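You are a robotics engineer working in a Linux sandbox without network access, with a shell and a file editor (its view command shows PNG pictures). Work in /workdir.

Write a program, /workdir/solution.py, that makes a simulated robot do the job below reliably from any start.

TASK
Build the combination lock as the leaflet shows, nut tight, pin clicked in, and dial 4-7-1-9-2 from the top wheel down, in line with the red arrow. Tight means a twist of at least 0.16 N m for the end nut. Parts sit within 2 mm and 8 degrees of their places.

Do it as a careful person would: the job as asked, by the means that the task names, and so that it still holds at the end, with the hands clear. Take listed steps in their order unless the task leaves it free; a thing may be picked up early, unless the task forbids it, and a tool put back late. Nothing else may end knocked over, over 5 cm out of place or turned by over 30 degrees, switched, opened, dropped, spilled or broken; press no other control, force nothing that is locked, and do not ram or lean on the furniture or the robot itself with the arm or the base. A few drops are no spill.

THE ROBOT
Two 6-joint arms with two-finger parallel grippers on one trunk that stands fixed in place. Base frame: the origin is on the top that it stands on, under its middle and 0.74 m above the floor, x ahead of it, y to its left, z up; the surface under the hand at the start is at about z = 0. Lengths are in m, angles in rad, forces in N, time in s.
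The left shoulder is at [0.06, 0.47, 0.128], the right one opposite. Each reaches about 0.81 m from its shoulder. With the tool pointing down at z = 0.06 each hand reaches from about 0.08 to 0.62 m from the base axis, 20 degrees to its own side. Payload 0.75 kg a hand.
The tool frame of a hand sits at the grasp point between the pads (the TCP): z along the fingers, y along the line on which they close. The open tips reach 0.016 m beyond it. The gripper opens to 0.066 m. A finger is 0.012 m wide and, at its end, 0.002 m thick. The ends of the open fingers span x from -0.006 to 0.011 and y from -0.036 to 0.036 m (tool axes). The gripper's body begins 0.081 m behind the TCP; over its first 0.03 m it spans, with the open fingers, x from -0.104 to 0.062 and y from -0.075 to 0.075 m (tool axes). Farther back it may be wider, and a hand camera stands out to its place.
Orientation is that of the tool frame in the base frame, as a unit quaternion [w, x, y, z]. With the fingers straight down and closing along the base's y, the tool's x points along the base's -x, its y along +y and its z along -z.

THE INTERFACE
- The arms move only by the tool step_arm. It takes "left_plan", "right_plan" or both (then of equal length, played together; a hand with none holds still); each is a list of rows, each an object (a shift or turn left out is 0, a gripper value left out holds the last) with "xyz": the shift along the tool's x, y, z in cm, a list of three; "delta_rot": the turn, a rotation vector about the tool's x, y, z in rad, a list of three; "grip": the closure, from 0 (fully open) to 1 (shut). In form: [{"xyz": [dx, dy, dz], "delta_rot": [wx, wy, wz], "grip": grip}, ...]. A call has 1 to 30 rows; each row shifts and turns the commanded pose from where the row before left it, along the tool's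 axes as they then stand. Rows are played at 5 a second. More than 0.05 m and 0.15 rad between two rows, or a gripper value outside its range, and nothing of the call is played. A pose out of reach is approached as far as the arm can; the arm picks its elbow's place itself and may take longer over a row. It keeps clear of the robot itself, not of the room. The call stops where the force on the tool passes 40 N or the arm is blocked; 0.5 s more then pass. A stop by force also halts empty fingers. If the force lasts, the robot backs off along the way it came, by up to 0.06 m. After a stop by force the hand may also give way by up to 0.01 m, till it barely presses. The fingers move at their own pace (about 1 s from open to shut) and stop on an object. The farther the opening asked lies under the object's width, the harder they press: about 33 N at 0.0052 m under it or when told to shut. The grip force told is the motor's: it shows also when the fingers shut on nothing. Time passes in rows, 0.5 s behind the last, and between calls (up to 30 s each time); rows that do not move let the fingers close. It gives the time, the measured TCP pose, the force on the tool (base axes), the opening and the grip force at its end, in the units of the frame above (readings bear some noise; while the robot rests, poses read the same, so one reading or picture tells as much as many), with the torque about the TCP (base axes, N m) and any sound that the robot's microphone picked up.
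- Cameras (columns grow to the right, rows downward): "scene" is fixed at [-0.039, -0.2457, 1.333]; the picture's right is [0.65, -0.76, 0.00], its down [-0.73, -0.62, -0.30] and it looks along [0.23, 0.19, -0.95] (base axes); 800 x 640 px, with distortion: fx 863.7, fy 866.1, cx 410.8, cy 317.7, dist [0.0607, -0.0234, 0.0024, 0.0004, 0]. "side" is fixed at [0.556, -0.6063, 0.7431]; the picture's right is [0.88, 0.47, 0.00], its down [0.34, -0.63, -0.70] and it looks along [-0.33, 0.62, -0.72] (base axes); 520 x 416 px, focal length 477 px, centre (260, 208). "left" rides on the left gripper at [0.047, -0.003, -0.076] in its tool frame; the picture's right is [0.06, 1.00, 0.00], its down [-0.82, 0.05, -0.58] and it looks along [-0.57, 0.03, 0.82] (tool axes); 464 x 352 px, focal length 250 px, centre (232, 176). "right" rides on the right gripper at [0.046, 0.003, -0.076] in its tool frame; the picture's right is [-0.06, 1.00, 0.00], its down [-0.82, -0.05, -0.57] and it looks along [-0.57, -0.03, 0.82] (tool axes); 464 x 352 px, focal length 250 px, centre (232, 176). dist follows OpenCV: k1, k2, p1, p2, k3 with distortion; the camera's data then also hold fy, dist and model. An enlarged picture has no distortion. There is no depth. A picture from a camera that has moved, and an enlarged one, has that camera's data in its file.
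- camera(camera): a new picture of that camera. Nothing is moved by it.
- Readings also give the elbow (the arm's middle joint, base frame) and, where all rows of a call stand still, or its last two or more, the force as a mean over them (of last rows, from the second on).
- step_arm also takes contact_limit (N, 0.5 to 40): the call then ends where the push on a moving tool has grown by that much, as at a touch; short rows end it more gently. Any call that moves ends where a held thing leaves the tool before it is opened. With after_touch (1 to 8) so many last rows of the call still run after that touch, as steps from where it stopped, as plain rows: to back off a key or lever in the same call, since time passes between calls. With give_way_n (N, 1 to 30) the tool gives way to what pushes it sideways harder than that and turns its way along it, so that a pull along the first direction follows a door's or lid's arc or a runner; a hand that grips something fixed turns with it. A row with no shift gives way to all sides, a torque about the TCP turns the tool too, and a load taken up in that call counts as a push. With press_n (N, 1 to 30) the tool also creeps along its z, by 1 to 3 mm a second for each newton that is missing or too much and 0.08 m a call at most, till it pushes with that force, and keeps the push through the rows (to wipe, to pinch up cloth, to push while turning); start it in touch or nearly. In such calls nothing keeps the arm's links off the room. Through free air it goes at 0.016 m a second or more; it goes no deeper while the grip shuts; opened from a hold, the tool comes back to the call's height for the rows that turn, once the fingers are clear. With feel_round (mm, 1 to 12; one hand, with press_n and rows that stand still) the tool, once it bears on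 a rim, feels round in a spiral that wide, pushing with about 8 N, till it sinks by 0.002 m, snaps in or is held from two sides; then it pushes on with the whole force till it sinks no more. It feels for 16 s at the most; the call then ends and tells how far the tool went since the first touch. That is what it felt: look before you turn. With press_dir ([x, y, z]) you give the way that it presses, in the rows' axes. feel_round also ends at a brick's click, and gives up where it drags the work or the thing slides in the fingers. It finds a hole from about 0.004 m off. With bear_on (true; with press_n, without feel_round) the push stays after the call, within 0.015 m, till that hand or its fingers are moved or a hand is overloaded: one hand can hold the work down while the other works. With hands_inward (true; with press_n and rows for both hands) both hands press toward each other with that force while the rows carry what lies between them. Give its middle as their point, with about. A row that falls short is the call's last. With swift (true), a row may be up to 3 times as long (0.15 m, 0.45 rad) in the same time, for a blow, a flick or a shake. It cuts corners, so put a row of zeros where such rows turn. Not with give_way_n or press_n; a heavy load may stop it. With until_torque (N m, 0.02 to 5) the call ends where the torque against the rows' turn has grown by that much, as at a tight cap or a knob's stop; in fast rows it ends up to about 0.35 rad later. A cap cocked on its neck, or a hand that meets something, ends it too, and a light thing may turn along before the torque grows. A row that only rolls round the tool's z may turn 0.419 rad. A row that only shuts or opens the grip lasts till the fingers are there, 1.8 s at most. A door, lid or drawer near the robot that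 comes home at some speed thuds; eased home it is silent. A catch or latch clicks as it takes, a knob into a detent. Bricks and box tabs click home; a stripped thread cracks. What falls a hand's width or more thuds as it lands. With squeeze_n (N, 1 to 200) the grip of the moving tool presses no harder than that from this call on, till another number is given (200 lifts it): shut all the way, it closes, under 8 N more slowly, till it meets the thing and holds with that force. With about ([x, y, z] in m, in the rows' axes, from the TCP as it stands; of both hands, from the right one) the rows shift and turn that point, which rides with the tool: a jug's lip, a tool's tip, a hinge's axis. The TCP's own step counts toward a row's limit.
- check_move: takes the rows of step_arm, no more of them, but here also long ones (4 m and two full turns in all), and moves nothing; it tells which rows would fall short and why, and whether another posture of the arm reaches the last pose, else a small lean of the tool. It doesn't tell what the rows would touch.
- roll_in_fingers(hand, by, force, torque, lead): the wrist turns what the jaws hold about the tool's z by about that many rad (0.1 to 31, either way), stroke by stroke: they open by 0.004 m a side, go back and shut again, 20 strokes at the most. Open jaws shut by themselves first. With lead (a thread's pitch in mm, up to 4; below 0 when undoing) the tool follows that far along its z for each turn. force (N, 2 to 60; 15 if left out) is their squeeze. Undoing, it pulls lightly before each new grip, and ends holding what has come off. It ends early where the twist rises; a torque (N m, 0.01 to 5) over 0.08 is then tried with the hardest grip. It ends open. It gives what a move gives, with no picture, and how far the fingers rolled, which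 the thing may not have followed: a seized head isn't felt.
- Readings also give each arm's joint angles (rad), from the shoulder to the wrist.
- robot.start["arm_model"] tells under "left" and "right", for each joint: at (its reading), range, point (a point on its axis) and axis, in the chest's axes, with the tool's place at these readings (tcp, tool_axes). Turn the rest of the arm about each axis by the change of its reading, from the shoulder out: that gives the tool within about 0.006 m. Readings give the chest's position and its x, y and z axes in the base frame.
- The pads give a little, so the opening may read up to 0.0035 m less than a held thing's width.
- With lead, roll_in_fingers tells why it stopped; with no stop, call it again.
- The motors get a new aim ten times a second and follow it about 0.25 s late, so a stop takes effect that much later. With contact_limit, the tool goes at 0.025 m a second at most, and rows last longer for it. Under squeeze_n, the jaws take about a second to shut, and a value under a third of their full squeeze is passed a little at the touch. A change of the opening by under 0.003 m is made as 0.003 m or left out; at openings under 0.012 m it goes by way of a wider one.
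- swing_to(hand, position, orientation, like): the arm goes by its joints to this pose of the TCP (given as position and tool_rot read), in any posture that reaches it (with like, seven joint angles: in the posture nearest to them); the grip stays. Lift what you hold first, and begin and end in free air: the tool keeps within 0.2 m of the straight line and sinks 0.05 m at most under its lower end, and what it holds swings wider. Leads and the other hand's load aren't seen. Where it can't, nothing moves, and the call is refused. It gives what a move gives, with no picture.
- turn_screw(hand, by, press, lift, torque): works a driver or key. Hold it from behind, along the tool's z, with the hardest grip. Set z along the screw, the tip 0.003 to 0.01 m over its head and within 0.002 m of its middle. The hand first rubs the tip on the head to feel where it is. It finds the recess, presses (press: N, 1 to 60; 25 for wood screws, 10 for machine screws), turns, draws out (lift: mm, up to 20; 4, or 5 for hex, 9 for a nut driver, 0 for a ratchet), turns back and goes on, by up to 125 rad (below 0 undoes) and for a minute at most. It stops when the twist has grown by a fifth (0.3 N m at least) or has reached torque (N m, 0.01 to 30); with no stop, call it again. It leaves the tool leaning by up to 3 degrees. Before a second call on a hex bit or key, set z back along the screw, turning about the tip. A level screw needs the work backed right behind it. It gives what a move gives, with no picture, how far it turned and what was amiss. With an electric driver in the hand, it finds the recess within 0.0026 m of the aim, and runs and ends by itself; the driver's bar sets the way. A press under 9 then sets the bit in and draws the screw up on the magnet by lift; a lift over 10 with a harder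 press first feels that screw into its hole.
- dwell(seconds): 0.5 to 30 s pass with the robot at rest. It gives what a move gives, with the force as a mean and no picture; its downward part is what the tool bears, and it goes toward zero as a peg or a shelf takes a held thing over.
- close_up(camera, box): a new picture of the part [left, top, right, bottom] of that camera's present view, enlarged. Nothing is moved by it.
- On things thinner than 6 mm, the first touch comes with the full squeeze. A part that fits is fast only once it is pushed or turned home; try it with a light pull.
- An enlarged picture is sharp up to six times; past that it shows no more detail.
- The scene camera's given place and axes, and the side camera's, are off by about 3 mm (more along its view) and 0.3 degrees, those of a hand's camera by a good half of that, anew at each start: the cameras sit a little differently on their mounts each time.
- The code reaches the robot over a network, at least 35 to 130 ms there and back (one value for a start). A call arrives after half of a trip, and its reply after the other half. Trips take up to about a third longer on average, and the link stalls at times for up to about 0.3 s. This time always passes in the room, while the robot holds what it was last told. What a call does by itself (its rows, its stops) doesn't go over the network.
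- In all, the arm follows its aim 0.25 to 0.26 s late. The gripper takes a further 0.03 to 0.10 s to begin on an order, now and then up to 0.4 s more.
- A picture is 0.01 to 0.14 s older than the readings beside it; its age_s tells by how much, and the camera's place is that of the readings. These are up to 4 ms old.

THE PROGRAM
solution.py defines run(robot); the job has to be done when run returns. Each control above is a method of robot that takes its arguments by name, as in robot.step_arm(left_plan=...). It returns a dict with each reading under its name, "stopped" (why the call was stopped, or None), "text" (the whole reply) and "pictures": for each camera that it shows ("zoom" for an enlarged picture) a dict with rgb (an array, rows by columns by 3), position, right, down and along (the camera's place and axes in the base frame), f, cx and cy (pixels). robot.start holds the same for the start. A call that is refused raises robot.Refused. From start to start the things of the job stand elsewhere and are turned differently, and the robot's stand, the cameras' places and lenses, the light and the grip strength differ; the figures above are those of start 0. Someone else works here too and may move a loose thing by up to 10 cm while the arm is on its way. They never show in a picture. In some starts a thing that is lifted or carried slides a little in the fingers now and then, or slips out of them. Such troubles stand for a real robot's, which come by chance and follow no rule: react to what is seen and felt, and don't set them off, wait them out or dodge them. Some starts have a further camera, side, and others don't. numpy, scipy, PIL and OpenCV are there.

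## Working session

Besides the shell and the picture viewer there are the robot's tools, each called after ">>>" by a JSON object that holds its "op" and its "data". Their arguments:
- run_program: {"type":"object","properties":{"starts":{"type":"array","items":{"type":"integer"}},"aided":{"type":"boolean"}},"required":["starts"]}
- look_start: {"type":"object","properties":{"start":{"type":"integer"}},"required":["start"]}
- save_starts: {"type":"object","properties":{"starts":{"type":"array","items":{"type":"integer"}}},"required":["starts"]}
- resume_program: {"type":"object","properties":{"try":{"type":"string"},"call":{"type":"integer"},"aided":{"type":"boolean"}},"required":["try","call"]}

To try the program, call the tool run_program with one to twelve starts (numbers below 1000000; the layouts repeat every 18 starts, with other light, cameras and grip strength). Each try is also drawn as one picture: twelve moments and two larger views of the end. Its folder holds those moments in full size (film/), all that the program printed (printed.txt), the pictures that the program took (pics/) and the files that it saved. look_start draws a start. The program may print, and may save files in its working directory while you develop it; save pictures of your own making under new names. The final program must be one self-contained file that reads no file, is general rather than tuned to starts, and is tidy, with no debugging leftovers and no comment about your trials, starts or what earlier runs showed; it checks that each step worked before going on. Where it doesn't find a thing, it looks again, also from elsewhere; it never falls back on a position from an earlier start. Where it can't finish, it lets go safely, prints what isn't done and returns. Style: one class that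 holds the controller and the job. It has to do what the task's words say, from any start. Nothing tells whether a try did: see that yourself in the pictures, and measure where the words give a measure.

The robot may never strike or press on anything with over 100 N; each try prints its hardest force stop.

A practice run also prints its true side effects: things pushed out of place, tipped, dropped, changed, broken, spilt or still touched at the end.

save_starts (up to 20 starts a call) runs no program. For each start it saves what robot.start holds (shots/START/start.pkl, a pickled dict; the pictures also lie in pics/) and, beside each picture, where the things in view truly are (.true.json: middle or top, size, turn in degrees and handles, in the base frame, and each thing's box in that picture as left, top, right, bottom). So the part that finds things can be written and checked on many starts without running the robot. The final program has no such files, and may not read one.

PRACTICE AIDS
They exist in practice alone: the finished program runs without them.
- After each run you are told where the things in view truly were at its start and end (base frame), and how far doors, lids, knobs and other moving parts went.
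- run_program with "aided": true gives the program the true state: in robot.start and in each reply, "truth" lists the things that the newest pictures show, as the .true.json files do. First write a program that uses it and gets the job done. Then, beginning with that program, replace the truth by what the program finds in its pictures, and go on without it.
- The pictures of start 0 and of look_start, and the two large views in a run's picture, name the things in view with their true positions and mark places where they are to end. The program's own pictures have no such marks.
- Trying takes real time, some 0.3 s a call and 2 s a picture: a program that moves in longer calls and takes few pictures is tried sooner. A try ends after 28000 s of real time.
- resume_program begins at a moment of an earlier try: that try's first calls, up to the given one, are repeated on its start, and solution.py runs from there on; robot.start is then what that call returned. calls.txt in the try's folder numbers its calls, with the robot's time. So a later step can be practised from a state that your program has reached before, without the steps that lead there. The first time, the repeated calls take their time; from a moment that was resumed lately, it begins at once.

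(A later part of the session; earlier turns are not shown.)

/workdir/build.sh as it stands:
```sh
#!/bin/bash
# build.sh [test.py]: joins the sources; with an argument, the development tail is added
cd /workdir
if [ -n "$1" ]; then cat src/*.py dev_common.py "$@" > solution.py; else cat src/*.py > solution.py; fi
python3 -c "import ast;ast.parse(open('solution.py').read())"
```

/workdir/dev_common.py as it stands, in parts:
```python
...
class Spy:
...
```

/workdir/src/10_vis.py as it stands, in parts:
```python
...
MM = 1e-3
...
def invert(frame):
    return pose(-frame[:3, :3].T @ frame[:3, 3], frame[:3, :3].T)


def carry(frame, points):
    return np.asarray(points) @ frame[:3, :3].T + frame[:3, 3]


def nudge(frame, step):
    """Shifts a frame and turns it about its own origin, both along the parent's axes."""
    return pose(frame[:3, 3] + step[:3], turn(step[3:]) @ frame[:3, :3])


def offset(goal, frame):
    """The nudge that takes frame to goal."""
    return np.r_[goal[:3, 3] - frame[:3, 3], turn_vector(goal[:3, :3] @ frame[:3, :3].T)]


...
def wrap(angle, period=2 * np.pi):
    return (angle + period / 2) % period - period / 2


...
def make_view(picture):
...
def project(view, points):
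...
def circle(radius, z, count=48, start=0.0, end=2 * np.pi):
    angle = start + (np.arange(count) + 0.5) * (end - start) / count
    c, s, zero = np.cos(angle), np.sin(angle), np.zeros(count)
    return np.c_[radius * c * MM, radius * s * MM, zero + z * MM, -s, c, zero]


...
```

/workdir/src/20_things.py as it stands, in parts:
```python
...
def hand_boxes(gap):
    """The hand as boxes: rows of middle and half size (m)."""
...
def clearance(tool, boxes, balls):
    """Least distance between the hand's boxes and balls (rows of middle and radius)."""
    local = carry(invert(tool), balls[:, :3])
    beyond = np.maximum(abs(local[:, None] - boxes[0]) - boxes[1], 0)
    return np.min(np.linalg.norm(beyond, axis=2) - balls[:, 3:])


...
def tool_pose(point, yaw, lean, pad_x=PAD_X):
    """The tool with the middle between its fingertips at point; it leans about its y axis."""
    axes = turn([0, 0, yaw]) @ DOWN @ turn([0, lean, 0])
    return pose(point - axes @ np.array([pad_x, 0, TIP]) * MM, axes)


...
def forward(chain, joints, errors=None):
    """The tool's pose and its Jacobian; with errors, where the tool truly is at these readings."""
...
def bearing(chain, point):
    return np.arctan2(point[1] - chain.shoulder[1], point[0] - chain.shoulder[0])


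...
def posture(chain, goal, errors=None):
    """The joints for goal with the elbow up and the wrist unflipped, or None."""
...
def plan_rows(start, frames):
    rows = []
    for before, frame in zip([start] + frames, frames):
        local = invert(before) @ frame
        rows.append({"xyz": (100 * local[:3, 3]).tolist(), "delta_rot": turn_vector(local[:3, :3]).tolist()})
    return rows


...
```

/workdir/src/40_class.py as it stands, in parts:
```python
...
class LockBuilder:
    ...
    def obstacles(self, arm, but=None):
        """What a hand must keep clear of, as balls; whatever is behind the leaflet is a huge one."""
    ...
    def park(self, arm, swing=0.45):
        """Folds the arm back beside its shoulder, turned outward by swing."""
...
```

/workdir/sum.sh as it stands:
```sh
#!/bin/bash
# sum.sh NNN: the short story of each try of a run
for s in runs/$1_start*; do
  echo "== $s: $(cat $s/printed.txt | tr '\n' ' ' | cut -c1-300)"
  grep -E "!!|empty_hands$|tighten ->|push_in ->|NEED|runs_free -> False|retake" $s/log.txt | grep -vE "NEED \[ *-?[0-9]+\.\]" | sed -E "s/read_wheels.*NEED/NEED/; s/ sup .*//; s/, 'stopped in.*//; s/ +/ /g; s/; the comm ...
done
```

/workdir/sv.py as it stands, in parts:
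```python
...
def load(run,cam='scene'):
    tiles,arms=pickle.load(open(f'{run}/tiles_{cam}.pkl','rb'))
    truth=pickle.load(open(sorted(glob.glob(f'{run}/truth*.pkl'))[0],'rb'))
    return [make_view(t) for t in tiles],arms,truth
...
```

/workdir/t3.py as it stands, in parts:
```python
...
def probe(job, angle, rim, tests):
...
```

>>> {"op": "run_program", "data": {"starts": [112,113,114,115,116,117,118,119,120,121,122,123], "aided": false}}

```text
start 112: the program ran to its end; ended at 891 s after 834 calls; force stops 0; side effects: none; picture: runs/028_start112/film.png
truly, at the start (base frame, m): wheel hub middle [0.403, 0.111, 0.006], turned -137.0 degrees; number wheel middle [0.152, -0.312, 0.004], turned -2.0 degrees; wheel hub middle [0.175, 0.171, 0.006], turned -12.0 degrees; number wheel middle [0.16, -0.076, 0.004], turned -41.0 degrees; wheel hub middle [0.163, -0.01, 0.006], turned 149.0 degrees; number wheel middle [0.311, -0.312, 0.004], turned 5.0 degrees; wheel hub middle [0.232, 0.01, 0.006], turned -111.0 degrees; number wheel middle [0.341, -0.126, 0.004], turned 61.0 degrees; wheel hub middle [0.38, -0.033, 0.006], turned -100.0 degrees; number wheel middle [0.273, -0.447, 0.004], turned -103.0 degrees; thrust collar middle [0.333, 0.021, 0.004], turned -18.0 degrees; end nut middle [0.2, 0.101, 0.005], turned 166.0 degrees; locking pin middle [0.245, -0.182, 0.044], turned -95.0 degrees; combination lock body middle [0.268, -0.08, 0.063], turned -90.0 degrees; pin stand middle [0.245, -0.182, 0.017], turned -95.0 degrees; combination lock leaflet middle [0.553, -0.099, 0.133], turned -90.0 degrees
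truly, at the end (base frame, m): wheel hub middle [0.27, -0.08, 0.08], turned -93.0 degrees; number wheel middle [0.27, -0.08, 0.048], turned -160.0 degrees; wheel hub middle [0.27, -0.08, 0.091], turned -93.0 degrees; number wheel middle [0.269, -0.08, 0.081], turned 20.0 degrees; wheel hub middle [0.27, -0.08, 0.058], turned 86.0 degrees; number wheel middle [0.27, -0.08, 0.059], turned -52.0 degrees; wheel hub middle [0.27, -0.08, 0.069], turned -93.0 degrees; number wheel middle [0.27, -0.08, 0.092], turned 125.0 degrees; wheel hub middle [0.27, -0.08, 0.047], turned -94.0 degrees; number wheel middle [0.27, -0.08, 0.07], turned -124.0 degrees; thrust collar middle [0.269, -0.08, 0.101], turned -39.0 degrees; end nut middle [0.27, -0.08, 0.11], turned 146.0 degrees; locking pin middle [0.27, -0.08, 0.105], turned -106.0 degrees; pin stand middle [0.245, -0.183, 0.017], turned -95.0 degrees

start 113: the program ran to its end; ended at 634 s after 546 calls; force stops 0; side effects: none; picture: runs/028_start113/film.png
truly, at the start (base frame, m): wheel hub middle [0.074, 0.26, 0.006], turned 26.0 degrees; number wheel middle [0.178, -0.103, 0.004], turned 30.0 degrees; wheel hub middle [0.225, 0.351, 0.006], turned 28.0 degrees; number wheel middle [0.255, -0.251, 0.004], turned 156.0 degrees; wheel hub middle [-0.031, 0.319, 0.006], turned 15.0 degrees; number wheel middle [-0.068, -0.287, 0.004], turned -5.0 degrees; wheel hub middle [0.279, 0.339, 0.006], turned 92.0 degrees; number wheel middle [0.104, -0.143, 0.004], turned 168.0 degrees; wheel hub middle [0.079, 0.144, 0.006], turned 89.0 degrees; number wheel middle [0.208, 0.05, 0.004], turned 12.0 degrees; thrust collar middle [0.205, 0.123, 0.004], turned 120.0 degrees; end nut middle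 [-0.085, 0.07, 0.005], turned -99.0 degrees; locking pin middle [0.128, -0.239, 0.044], turned -123.0 degrees; combination lock leaflet middle [0.39, 0.051, 0.133], turned -89.0 degrees; combination lock body middle [0.118, 0.02, 0.063], turned -90.0 degrees; pin stand middle [0.128, -0.239, 0.017], turned -123.0 degrees
truly, at the end (base frame, m): wheel hub middle [0.12, 0.02, 0.058], turned 90.0 degrees; number wheel middle [0.12, 0.02, 0.059], turned -48.0 degrees; wheel hub middle [0.12, 0.02, 0.091], turned -90.0 degrees; number wheel middle [0.12, 0.02, 0.048], turned -154.0 degrees; wheel hub middle [0.12, 0.02, 0.047], turned 90.0 degrees; number wheel middle [0.12, 0.02, 0.092], turned 120.0 degrees; wheel hub middle [0.12, 0.02, 0.08], turned 90.0 degrees; number wheel middle [0.12, 0.02, 0.07], turned -120.0 degrees; wheel hub middle [0.12, 0.02, 0.069], turned 90.0 degrees; number wheel middle [0.12, 0.02, 0.081], turned 30.0 degrees; thrust collar middle [0.12, 0.02, 0.101], turned 120.0 degrees; end nut middle [-0.082, 0.073, 0.005], turned -103.0 degrees; locking pin middle [0.128, -0.239, 0.044], turned -123.0 degrees; combination lock body middle [0.118, 0.02, 0.063], turned -90.0 degrees; pin stand middle [0.128, -0.239, 0.017], turned -123.0 degrees
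Not done: the left arm finds no free way back; left to do: nut, pin, dialling.
The hands are not parked: the left arm finds no free way back.

start 114: the program ran to its end; ended at 938 s after 875 calls; force stops 0; side effects: none; picture: runs/028_start114/film.png
truly, at the start (base frame, m): wheel hub middle [0.342, 0.343, 0.006], turned 60.0 degrees; number wheel middle [0.259, -0.097, 0.004], turned 92.0 degrees; wheel hub middle [0.453, 0.135, 0.006], turned -133.0 degrees; number wheel middle [0.168, -0.268, 0.004], turned 53.0 degrees; wheel hub middle [0.294, 0.221, 0.006], turned 22.0 degrees; number wheel middle [0.44, -0.121, 0.004], turned -126.0 degrees; wheel hub middle [0.383, 0.075, 0.006], turned -44.0 degrees; number wheel middle [0.216, -0.403, 0.004], turned 55.0 degrees; wheel hub middle [0.522, 0.24, 0.006], turned 116.0 degrees; number wheel middle [0.503, -0.163, 0.004], turned -125.0 degrees; thrust collar middle [0.47, -0.028, 0.004], turned -93.0 degrees; end nut middle [0.237, 0.111, 0.005], turned -47.0 degrees; locking pin middle [0.491, -0.257, 0.044], turned -62.0 degrees; combination lock body middle [0.368, -0.03, 0.063], turned -90.0 degrees; pin stand middle [0.491, -0.257, 0.017], turned -62.0 degrees; combination lock leaflet middle [0.646, -0.046, 0.133], turned -90.0 degrees
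truly, at the end (base frame, m): wheel hub middle [0.369, -0.03, 0.08], turned 87.0 degrees; number wheel middle [0.369, -0.03, 0.059], turned -54.0 degrees; wheel hub middle [0.369, -0.03, 0.069], turned -93.0 degrees; number wheel middle [0.37, -0.03, 0.081], turned 20.0 degrees; wheel hub middle [0.37, -0.03, 0.091], turned 87.0 degrees; number wheel middle [0.37, -0.03, 0.07], turned -126.0 degrees; wheel hub middle [0.369, -0.03, 0.058], turned -93.0 degrees; number wheel middle [0.369, -0.03, 0.048], turned -163.0 degrees; wheel hub middle [0.369, -0.03, 0.047], turned 87.0 degrees; number wheel middle [0.37, -0.03, 0.092], turned 123.0 degrees; thrust collar middle [0.37, -0.03, 0.101], turned -93.0 degrees; end nut middle [0.37, -0.03, 0.11], turned -143.0 degrees; locking pin middle [0.37, -0.03, 0.106], turned -44.0 degrees

start 115: the program ran to its end; ended at 949 s after 895 calls; force stops 0; side effects: none; picture: runs/028_start115/film.png
truly, at the start (base frame, m): wheel hub middle [0.167, 0.142, 0.006], turned 152.0 degrees; number wheel middle [0.284, -0.118, 0.004], turned 17.0 degrees; wheel hub middle [0.168, 0.262, 0.006], turned -115.0 degrees; number wheel middle [0.162, -0.187, 0.004], turned -85.0 degrees; wheel hub middle [0.162, 0.346, 0.006], turned 120.0 degrees; number wheel middle [0.167, -0.261, 0.004], turned -77.0 degrees; wheel hub middle [0.188, -0.001, 0.006], turned 107.0 degrees; number wheel middle [0.425, -0.196, 0.004], turned -84.0 degrees; wheel hub middle [0.371, 0.029, 0.006], turned -100.0 degrees; number wheel middle [0.26, -0.045, 0.004], turned -24.0 degrees; thrust collar middle [0.336, 0.164, 0.004], turned -123.0 degrees; end nut middle [0.31, 0.408, 0.005], turned 159.0 degrees; locking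 pin middle [0.372, -0.052, 0.044], turned -99.0 degrees; pin stand middle [0.372, -0.052, 0.017], turned -99.0 degrees; combination lock body middle [0.268, 0.07, 0.063], turned -90.0 degrees; combination lock leaflet middle [0.525, 0.085, 0.133], turned -92.0 degrees
truly, at the end (base frame, m): wheel hub middle [0.269, 0.07, 0.08], turned 89.0 degrees; number wheel middle [0.269, 0.07, 0.081], turned 18.0 degrees; wheel hub middle [0.27, 0.07, 0.047], turned -95.0 degrees; number wheel middle [0.269, 0.07, 0.07], turned -124.0 degrees; number wheel middle [0.269, 0.07, 0.059], turned -53.0 degrees; wheel hub middle [0.269, 0.07, 0.069], turned 89.0 degrees; number wheel middle [0.269, 0.07, 0.092], turned 126.0 degrees; wheel hub middle [0.269, 0.07, 0.091], turned -91.0 degrees; number wheel middle [0.269, 0.07, 0.048], turned -160.0 degrees; thrust collar middle [0.269, 0.07, 0.101], turned -114.0 degrees; end nut middle [0.27, 0.07, 0.11], turned 127.0 degrees; locking pin middle [0.27, 0.07, 0.105], turned -94.0 degrees

start 116: the program ran to its end; ended at 926 s after 995 calls; force stops 0; side effects: none; picture: runs/028_start116/film.png
truly, at the start (base frame, m): wheel hub middle [0.012, 0.128, 0.006], turned 13.0 degrees; number wheel middle [0.161, -0.093, 0.004], turned -138.0 degrees; wheel hub middle [0.175, -0.027, 0.006], turned -130.0 degrees; number wheel middle [0.226, -0.449, 0.004], turned -162.0 degrees; wheel hub middle [0.316, -0.017, 0.006], turned -64.0 degrees; number wheel middle [0.347, -0.155, 0.004], turned -145.0 degrees; wheel hub middle [0.097, 0.109, 0.006], turned -120.0 degrees; number wheel middle [0.229, -0.245, 0.004], turned -173.0 degrees; wheel hub middle [0.336, 0.068, 0.006], turned -167.0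 degrees; number wheel middle [0.179, -0.177, 0.004], turned 29.0 degrees; thrust collar middle [0.41, -0.172, 0.004], turned -95.0 degrees; end nut middle [0.293, 0.191, 0.005], turned -178.0 degrees; locking pin middle [0.307, -0.299, 0.044], turned -58.0 degrees; pin stand middle [0.307, -0.299, 0.017], turned -58.0 degrees; combination lock body middle [0.268, -0.13, 0.063], turned -90.0 degrees; combination lock leaflet middle [0.547, -0.126, 0.133], turned -90.0 degrees
truly, at the end (base frame, m): wheel hub middle [0.269, -0.13, 0.08], turned -90.0 degrees; number wheel middle [0.269, -0.13, 0.07], turned -125.0 degrees; wheel hub middle [0.27, -0.13, 0.058], turned -94.0 degrees; number wheel middle [0.27, -0.13, 0.059], turned -52.0 degrees; wheel hub middle [0.27, -0.13, 0.047], turned -94.0 degrees; number wheel middle [0.269, -0.13, 0.092], turned 121.0 degrees; wheel hub middle [0.269, -0.13, 0.069], turned -90.0 degrees; number wheel middle [0.269, -0.13, 0.081], turned 20.0 degrees; wheel hub middle [0.269, -0.13, 0.091], turned 90.0 degrees; number wheel middle [0.269, -0.13, 0.048], turned -159.0 degrees; thrust collar middle [0.269, -0.13, 0.101], turned -71.0 degrees; end nut middle [0.27, -0.13, 0.11], turned 125.0 degrees; locking pin middle [0.27, -0.13, 0.105], turned -44.0 degrees; pin stand middle [0.306, -0.301, 0.017], turned -58.0 degrees

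start 117: the program ran to its end; ended at 790 s after 724 calls; force stops 0; side effects: none; picture: runs/028_start117/film.png
truly, at the start (base frame, m): wheel hub middle [0.322, -0.092, 0.006], turned 57.0 degrees; number wheel middle [0.28, 0.146, 0.004], turned 42.0 degrees; wheel hub middle [0.041, 0.203, 0.006], turned -60.0 degrees; number wheel middle [0.299, 0.047, 0.004], turned -63.0 degrees; wheel hub middle [0.174, 0.305, 0.006], turned 108.0 degrees; number wheel middle [0.179, -0.245, 0.004], turned -89.0 degrees; wheel hub middle [0.292, 0.217, 0.006], turned -145.0 degrees; number wheel middle [-0.005, -0.147, 0.004], turned 156.0 degrees; wheel hub middle [0.346, 0.294, 0.006], turned 162.0 degrees; number wheel middle [0.07, -0.078, 0.004], turned -174.0 degrees; thrust collar middle [0.231, -0.115, 0.004], turned -46.0 degrees; end nut middle [0.098, 0.068, 0.005], turned 158.0 degrees; locking pin middle [0.285, -0.238, 0.044], turned -125.0 degrees; combination lock body middle [0.218, 0.02, 0.063], turned -90.0 degrees; pin stand middle [0.285, -0.238, 0.017], turned -125.0 degrees; combination lock leaflet middle [0.487, 0.04, 0.133], turned -94.0 degrees
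truly, at the end (base frame, m): wheel hub middle [0.22, 0.019, 0.091], turned 86.0 degrees; number wheel middle [0.219, 0.019, 0.048], turned -161.0 degrees; wheel hub middle [0.22, 0.019, 0.069], turned -94.0 degrees; number wheel middle [0.22, 0.019, 0.059], turned -52.0 degrees; wheel hub middle [0.22, 0.019, 0.047], turned 86.0 degrees; number wheel middle [0.22, 0.02, 0.081], turned 19.0 degrees; wheel hub middle [0.22, 0.019, 0.08], turned -94.0 degrees; number wheel middle [0.22, 0.019, 0.092], turned 125.0 degrees; wheel hub middle [0.22, 0.019, 0.058], turned 86.0 degrees; number wheel middle [0.22, 0.019, 0.07], turned -127.0 degrees; thrust collar middle [0.22, 0.019, 0.101], turned -41.0 degrees; end nut middle [0.22, 0.02, 0.11], turned -177.0 degrees; locking pin middle [0.22, 0.02, 0.105], turned -121.0 degrees; pin stand middle [0.284, -0.239, 0.017], turned -125.0 degrees

start 118: the program ran to its end; ended at 991 s after 910 calls; force stops 0; side effects: none; picture: runs/028_start118/film.png
truly, at the start (base frame, m): wheel hub middle [0.404, 0.261, 0.006], turned -63.0 degrees; number wheel middle [0.537, -0.288, 0.004], turned 149.0 degrees; wheel hub middle [0.449, 0.349, 0.006], turned -126.0 degrees; number wheel middle [0.412, 0.014, 0.004], turned -14.0 degrees; wheel hub middle [0.168, -0.025, 0.006], turned 25.0 degrees; number wheel middle [0.089, -0.313, 0.004], turned 165.0 degrees; wheel hub middle [0.384, 0.149, 0.006], turned -26.0 degrees; number wheel middle [0.411, -0.31, 0.004], turned -153.0 degrees; wheel hub middle [0.277, 0.347, 0.006], turned 81.0 degrees; number wheel middle [0.232, -0.247, 0.004], turned -9.0 degrees; thrust collar middle [0.315, 0.253, 0.004], turned 176.0 degrees; end nut middle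 [0.28, -0.076, 0.005], turned -137.0 degrees; locking pin middle [0.366, -0.219, 0.044], turned -78.0 degrees; combination lock body middle [0.318, 0.02, 0.063], turned -90.0 degrees; pin stand middle [0.366, -0.219, 0.017], turned -78.0 degrees; combination lock leaflet middle [0.589, 0.035, 0.133], turned -88.0 degrees
truly, at the end (base frame, m): wheel hub middle [0.32, 0.02, 0.047], turned -94.0 degrees; number wheel middle [0.32, 0.02, 0.059], turned -52.0 degrees; wheel hub middle [0.32, 0.02, 0.091], turned -93.0 degrees; number wheel middle [0.32, 0.02, 0.048], turned -157.0 degrees; wheel hub middle [0.32, 0.02, 0.069], turned 87.0 degrees; number wheel middle [0.32, 0.02, 0.092], turned 124.0 degrees; wheel hub middle [0.32, 0.02, 0.08], turned -93.0 degrees; number wheel middle [0.32, 0.02, 0.081], turned 21.0 degrees; wheel hub middle [0.32, 0.02, 0.058], turned 86.0 degrees; number wheel middle [0.32, 0.02, 0.07], turned -122.0 degrees; thrust collar middle [0.32, 0.02, 0.101], turned 177.0 degrees; end nut middle [0.32, 0.02, 0.11], turned -81.0 degrees; locking pin middle [0.32, 0.02, 0.105], turned -76.0 degrees; pin stand middle [0.364, -0.222, 0.017], turned -77.0 degrees

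start 119: the program ran to its end; ended at 989 s after 884 calls; force stops 0; side effects: none; picture: runs/028_start119/film.png
truly, at the start (base frame, m): wheel hub middle [0.17, 0.043, 0.006], turned -104.0 degrees; number wheel middle [0.259, -0.325, 0.004], turned -48.0 degrees; wheel hub middle [0.228, 0.138, 0.006], turned 98.0 degrees; number wheel middle [0.426, -0.036, 0.004], turned -113.0 degrees; wheel hub middle [0.287, 0.145, 0.006], turned 65.0 degrees; number wheel middle [0.208, -0.114, 0.004], turned 125.0 degrees; wheel hub middle [0.346, 0.131, 0.006], turned 67.0 degrees; number wheel middle [0.147, -0.045, 0.004], turned -117.0 degrees; wheel hub middle [0.423, 0.122, 0.006], turned -108.0 degrees; number wheel middle [0.305, -0.065, 0.004], turned -29.0 degrees; thrust collar middle [0.376, 0.351, 0.004], turned 54.0 degrees; end nut middle [0.313, 0.215, 0.005], turned 54.0 degrees; locking pin middle [0.317, -0.144, 0.044], turned -60.0 degrees; pin stand middle [0.317, -0.144, 0.017], turned -60.0 degrees; combination lock body middle [0.318, 0.02, 0.063], turned -90.0 degrees; combination lock leaflet middle [0.59, 0.02, 0.133], turned -90.0 degrees
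truly, at the end (base frame, m): wheel hub middle [0.32, 0.02, 0.047], turned -95.0 degrees; number wheel middle [0.32, 0.02, 0.07], turned -128.0 degrees; wheel hub middle [0.32, 0.02, 0.08], turned 86.0 degrees; number wheel middle [0.32, 0.02, 0.081], turned 20.0 degrees; wheel hub middle [0.32, 0.02, 0.058], turned 85.0 degrees; number wheel middle [0.319, 0.02, 0.059], turned -52.0 degrees; wheel hub middle [0.32, 0.02, 0.069], turned 85.0 degrees; number wheel middle [0.319, 0.02, 0.048], turned -159.0 degrees; wheel hub middle [0.32, 0.02, 0.091], turned -94.0 degrees; number wheel middle [0.32, 0.021, 0.092], turned 125.0 degrees; thrust collar middle [0.319, 0.02, 0.101], turned 26.0 degrees; end nut middle [0.319, 0.02, 0.11], turned 64.0 degrees; locking pin middle [0.32, 0.02, 0.105], turned -58.0 degrees

start 120: the program ran to its end; ended at 896 s after 828 calls; force stops 0; side effects: none; picture: runs/028_start120/film.png
truly, at the start (base frame, m): wheel hub middle [0.304, 0.007, 0.006], turned -142.0 degrees; number wheel middle [0.133, 0.034, 0.004], turned 138.0 degrees; wheel hub middle [0.085, -0.078, 0.006], turned 78.0 degrees; number wheel middle [0.291, -0.273, 0.004], turned 95.0 degrees; wheel hub middle [0.352, 0.065, 0.006], turned -123.0 degrees; number wheel middle [0.129, -0.25, 0.004], turned -28.0 degrees; wheel hub middle [0.241, 0.0, 0.006], turned 25.0 degrees; number wheel middle [0.31, -0.475, 0.004], turned 42.0 degrees; wheel hub middle [0.43, 0.145, 0.006], turned -173.0 degrees; number wheel middle [0.105, -0.168, 0.004], turned -95.0 degrees; thrust collar middle [0.167, -0.041, 0.004], turned -62.0 degrees; end nut middle [0.151, 0.132, 0.005], turned 47.0 degrees; locking pin middle [0.309, -0.375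, 0.044], turned -88.0 degrees; pin stand middle [0.309, -0.375, 0.017], turned -88.0 degrees; combination lock leaflet middle [0.492, -0.132, 0.133], turned -91.0 degrees; combination lock body middle [0.218, -0.13, 0.063], turned -90.0 degrees
truly, at the end (base frame, m): wheel hub middle [0.22, -0.13, 0.058], turned -95.0 degrees; number wheel middle [0.219, -0.13, 0.07], turned -125.0 degrees; wheel hub middle [0.22, -0.13, 0.047], turned 85.0 degrees; number wheel middle [0.219, -0.13, 0.048], turned -160.0 degrees; wheel hub middle [0.22, -0.13, 0.08], turned -95.0 degrees; number wheel middle [0.219, -0.129, 0.092], turned 125.0 degrees; wheel hub middle [0.22, -0.13, 0.069], turned 85.0 degrees; number wheel middle [0.22, -0.129, 0.081], turned 17.0 degrees; wheel hub middle [0.22, -0.13, 0.091], turned 92.0 degrees; number wheel middle [0.219, -0.13, 0.059], turned -53.0 degrees; thrust collar middle [0.219, -0.13, 0.101], turned -89.0 degrees; end nut middle [0.22, -0.13, 0.11], turned 39.0 degrees; locking pin middle [0.22, -0.13, 0.105], turned -56.0 degrees; pin stand middle [0.308, -0.376, 0.017], turned -88.0 degrees

start 121: the program ran to its end; ended at 991 s after 947 calls; force stops 0; side effects: none; picture: runs/028_start121/film.png
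truly, at the start (base frame, m): wheel hub middle [0.099, 0.204, 0.006], turned -149.0 degrees; number wheel middle [0.206, -0.221, 0.004], turned -56.0 degrees; wheel hub middle [0.352, 0.27, 0.006], turned -65.0 degrees; number wheel middle [0.255, 0.007, 0.004], turned 95.0 degrees; wheel hub middle [0.173, 0.055, 0.006], turned 15.0 degrees; number wheel middle [0.368, -0.351, 0.004], turned 16.0 degrees; wheel hub middle [0.263, -0.062, 0.006], turned 57.0 degrees; number wheel middle [0.197, -0.078, 0.004], turned 26.0 degrees; wheel hub middle [0.115, 0.007, 0.006], turned 49.0 degrees; number wheel middle [0.307, -0.176, 0.004], turned 51.0 degrees; thrust collar middle [0.441, -0.042, 0.004], turned -140.0 degrees; end nut middle [0.334, 0.026, 0.005], turned -151.0 degrees; locking pin middle [0.433, -0.148, 0.044], turned -65.0 degrees; pin stand middle [0.433, -0.148, 0.017], turned -65.0 degrees; combination lock body middle [0.318, -0.08, 0.063], turned -90.0 degrees; combination lock leaflet middle [0.593, -0.001, 0.133], turned -90.0 degrees
truly, at the end (base frame, m): wheel hub middle [0.319, -0.08, 0.08], turned -89.0 degrees; number wheel middle [0.319, -0.081, 0.059], turned -51.0 degrees; wheel hub middle [0.319, -0.08, 0.091], turned -88.0 degrees; number wheel middle [0.319, -0.08, 0.07], turned -125.0 degrees; wheel hub middle [0.319, -0.08, 0.047], turned -93.0 degrees; number wheel middle [0.319, -0.08, 0.081], turned 19.0 degrees; wheel hub middle [0.319, -0.08, 0.069], turned 91.0 degrees; number wheel middle [0.319, -0.081, 0.048], turned -160.0 degrees; wheel hub middle [0.319, -0.08, 0.058], turned 87.0 degrees; number wheel middle [0.319, -0.081, 0.092], turned 125.0 degrees; thrust collar middle [0.319, -0.08, 0.101], turned -128.0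 degrees; end nut middle [0.319, -0.08, 0.11], turned -159.0 degrees; locking pin middle [0.319, -0.08, 0.105], turned -60.0 degrees

start 122: the program ran to its end; ended at 910 s after 856 calls; force stops 0; side effects: none; picture: runs/028_start122/film.png
truly, at the start (base frame, m): wheel hub middle [0.364, -0.142, 0.006], turned -64.0 degrees; number wheel middle [0.368, 0.08, 0.004], turned 107.0 degrees; wheel hub middle [0.472, 0.214, 0.006], turned 36.0 degrees; number wheel middle [0.26, -0.272, 0.004], turned -155.0 degrees; wheel hub middle [0.22, 0.298, 0.006], turned -75.0 degrees; number wheel middle [0.435, -0.331, 0.004], turned 118.0 degrees; wheel hub middle [0.302, 0.225, 0.006], turned 59.0 degrees; number wheel middle [0.122, -0.023, 0.004], turned 115.0 degrees; wheel hub middle [0.421, -0.085, 0.006], turned -76.0 degrees; number wheel middle [0.2, -0.102, 0.004], turned -22.0 degrees; thrust collar middle [0.172, 0.044, 0.004], turned -45.0 degrees; end nut middle [0.277, 0.113, 0.005], turned -147.0 degrees; locking pin middle [0.42, -0.253, 0.044], turned -99.0 degrees; combination lock body middle [0.318, -0.03, 0.063], turned -90.0 degrees; pin stand middle [0.42, -0.253, 0.017], turned -99.0 degrees; combination lock leaflet middle [0.594, -0.047, 0.133], turned -91.0 degrees
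truly, at the end (base frame, m): wheel hub middle [0.32, -0.03, 0.058], turned -95.0 degrees; number wheel middle [0.32, -0.029, 0.092], turned 124.0 degrees; wheel hub middle [0.32, -0.03, 0.091], turned 92.0 degrees; number wheel middle [0.32, -0.03, 0.07], turned -125.0 degrees; wheel hub middle [0.32, -0.03, 0.069], turned -91.0 degrees; number wheel middle [0.32, -0.03, 0.081], turned 18.0 degrees; wheel hub middle [0.32, -0.03, 0.08], turned 89.0 degrees; number wheel middle [0.319, -0.03, 0.059], turned -53.0 degrees; wheel hub middle [0.32, -0.03, 0.047], turned -95.0 degrees; number wheel middle [0.32, -0.03, 0.048], turned -163.0 degrees; thrust collar middle [0.319, -0.03, 0.101], turned -70.0 degrees; end nut middle [0.32, -0.03, 0.11], turned -166.0 degrees; locking pin middle [0.32, -0.03, 0.105], turned -73.0 degrees; pin stand middle [0.418, -0.254, 0.017], turned -98.0 degrees

start 123: the program ran to its end; ended at 893 s after 856 calls; force stops 0; side effects: none; picture: runs/028_start123/film.png
truly, at the start (base frame, m): wheel hub middle [0.313, 0.365, 0.006], turned 79.0 degrees; number wheel middle [0.275, -0.191, 0.004], turned 136.0 degrees; wheel hub middle [0.464, 0.198, 0.006], turned 60.0 degrees; number wheel middle [0.017, -0.232, 0.004], turned -4.0 degrees; wheel hub middle [0.258, 0.183, 0.006], turned 43.0 degrees; number wheel middle [0.216, -0.333, 0.004], turned 125.0 degrees; wheel hub middle [0.184, 0.38, 0.006], turned -112.0 degrees; number wheel middle [0.325, -0.005, 0.004], turned -128.0 degrees; wheel hub middle [0.132, 0.219, 0.006], turned 161.0 degrees; number wheel middle [0.161, -0.11, 0.004], turned -15.0 degrees; thrust collar middle [0.32, 0.105, 0.004], turned 104.0 degrees; end nut middle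 [0.175, 0.296, 0.005], turned 90.0 degrees; locking pin middle [0.326, -0.096, 0.044], turned -93.0 degrees; combination lock leaflet middle [0.483, -0.058, 0.133], turned -90.0 degrees; pin stand middle [0.326, -0.096, 0.017], turned -93.0 degrees; combination lock body middle [0.218, 0.02, 0.063], turned -90.0 degrees
truly, at the end (base frame, m): wheel hub middle [0.22, 0.02, 0.058], turned 86.0 degrees; number wheel middle [0.22, 0.021, 0.081], turned 17.0 degrees; wheel hub middle [0.22, 0.02, 0.091], turned 89.0 degrees; number wheel middle [0.22, 0.021, 0.059], turned -52.0 degrees; wheel hub middle [0.22, 0.021, 0.069], turned 89.0 degrees; number wheel middle [0.22, 0.02, 0.07], turned -127.0 degrees; wheel hub middle [0.22, 0.02, 0.047], turned -94.0 degrees; number wheel middle [0.22, 0.021, 0.048], turned -159.0 degrees; wheel hub middle [0.22, 0.021, 0.08], turned 89.0 degrees; number wheel middle [0.22, 0.021, 0.092], turned 123.0 degrees; thrust collar middle [0.22, 0.02, 0.101], turned 94.0 degrees; end nut middle [0.22, 0.02, 0.11], turned 82.0 degrees; locking pin middle [0.22, 0.02, 0.106], turned -91.0 degrees
```

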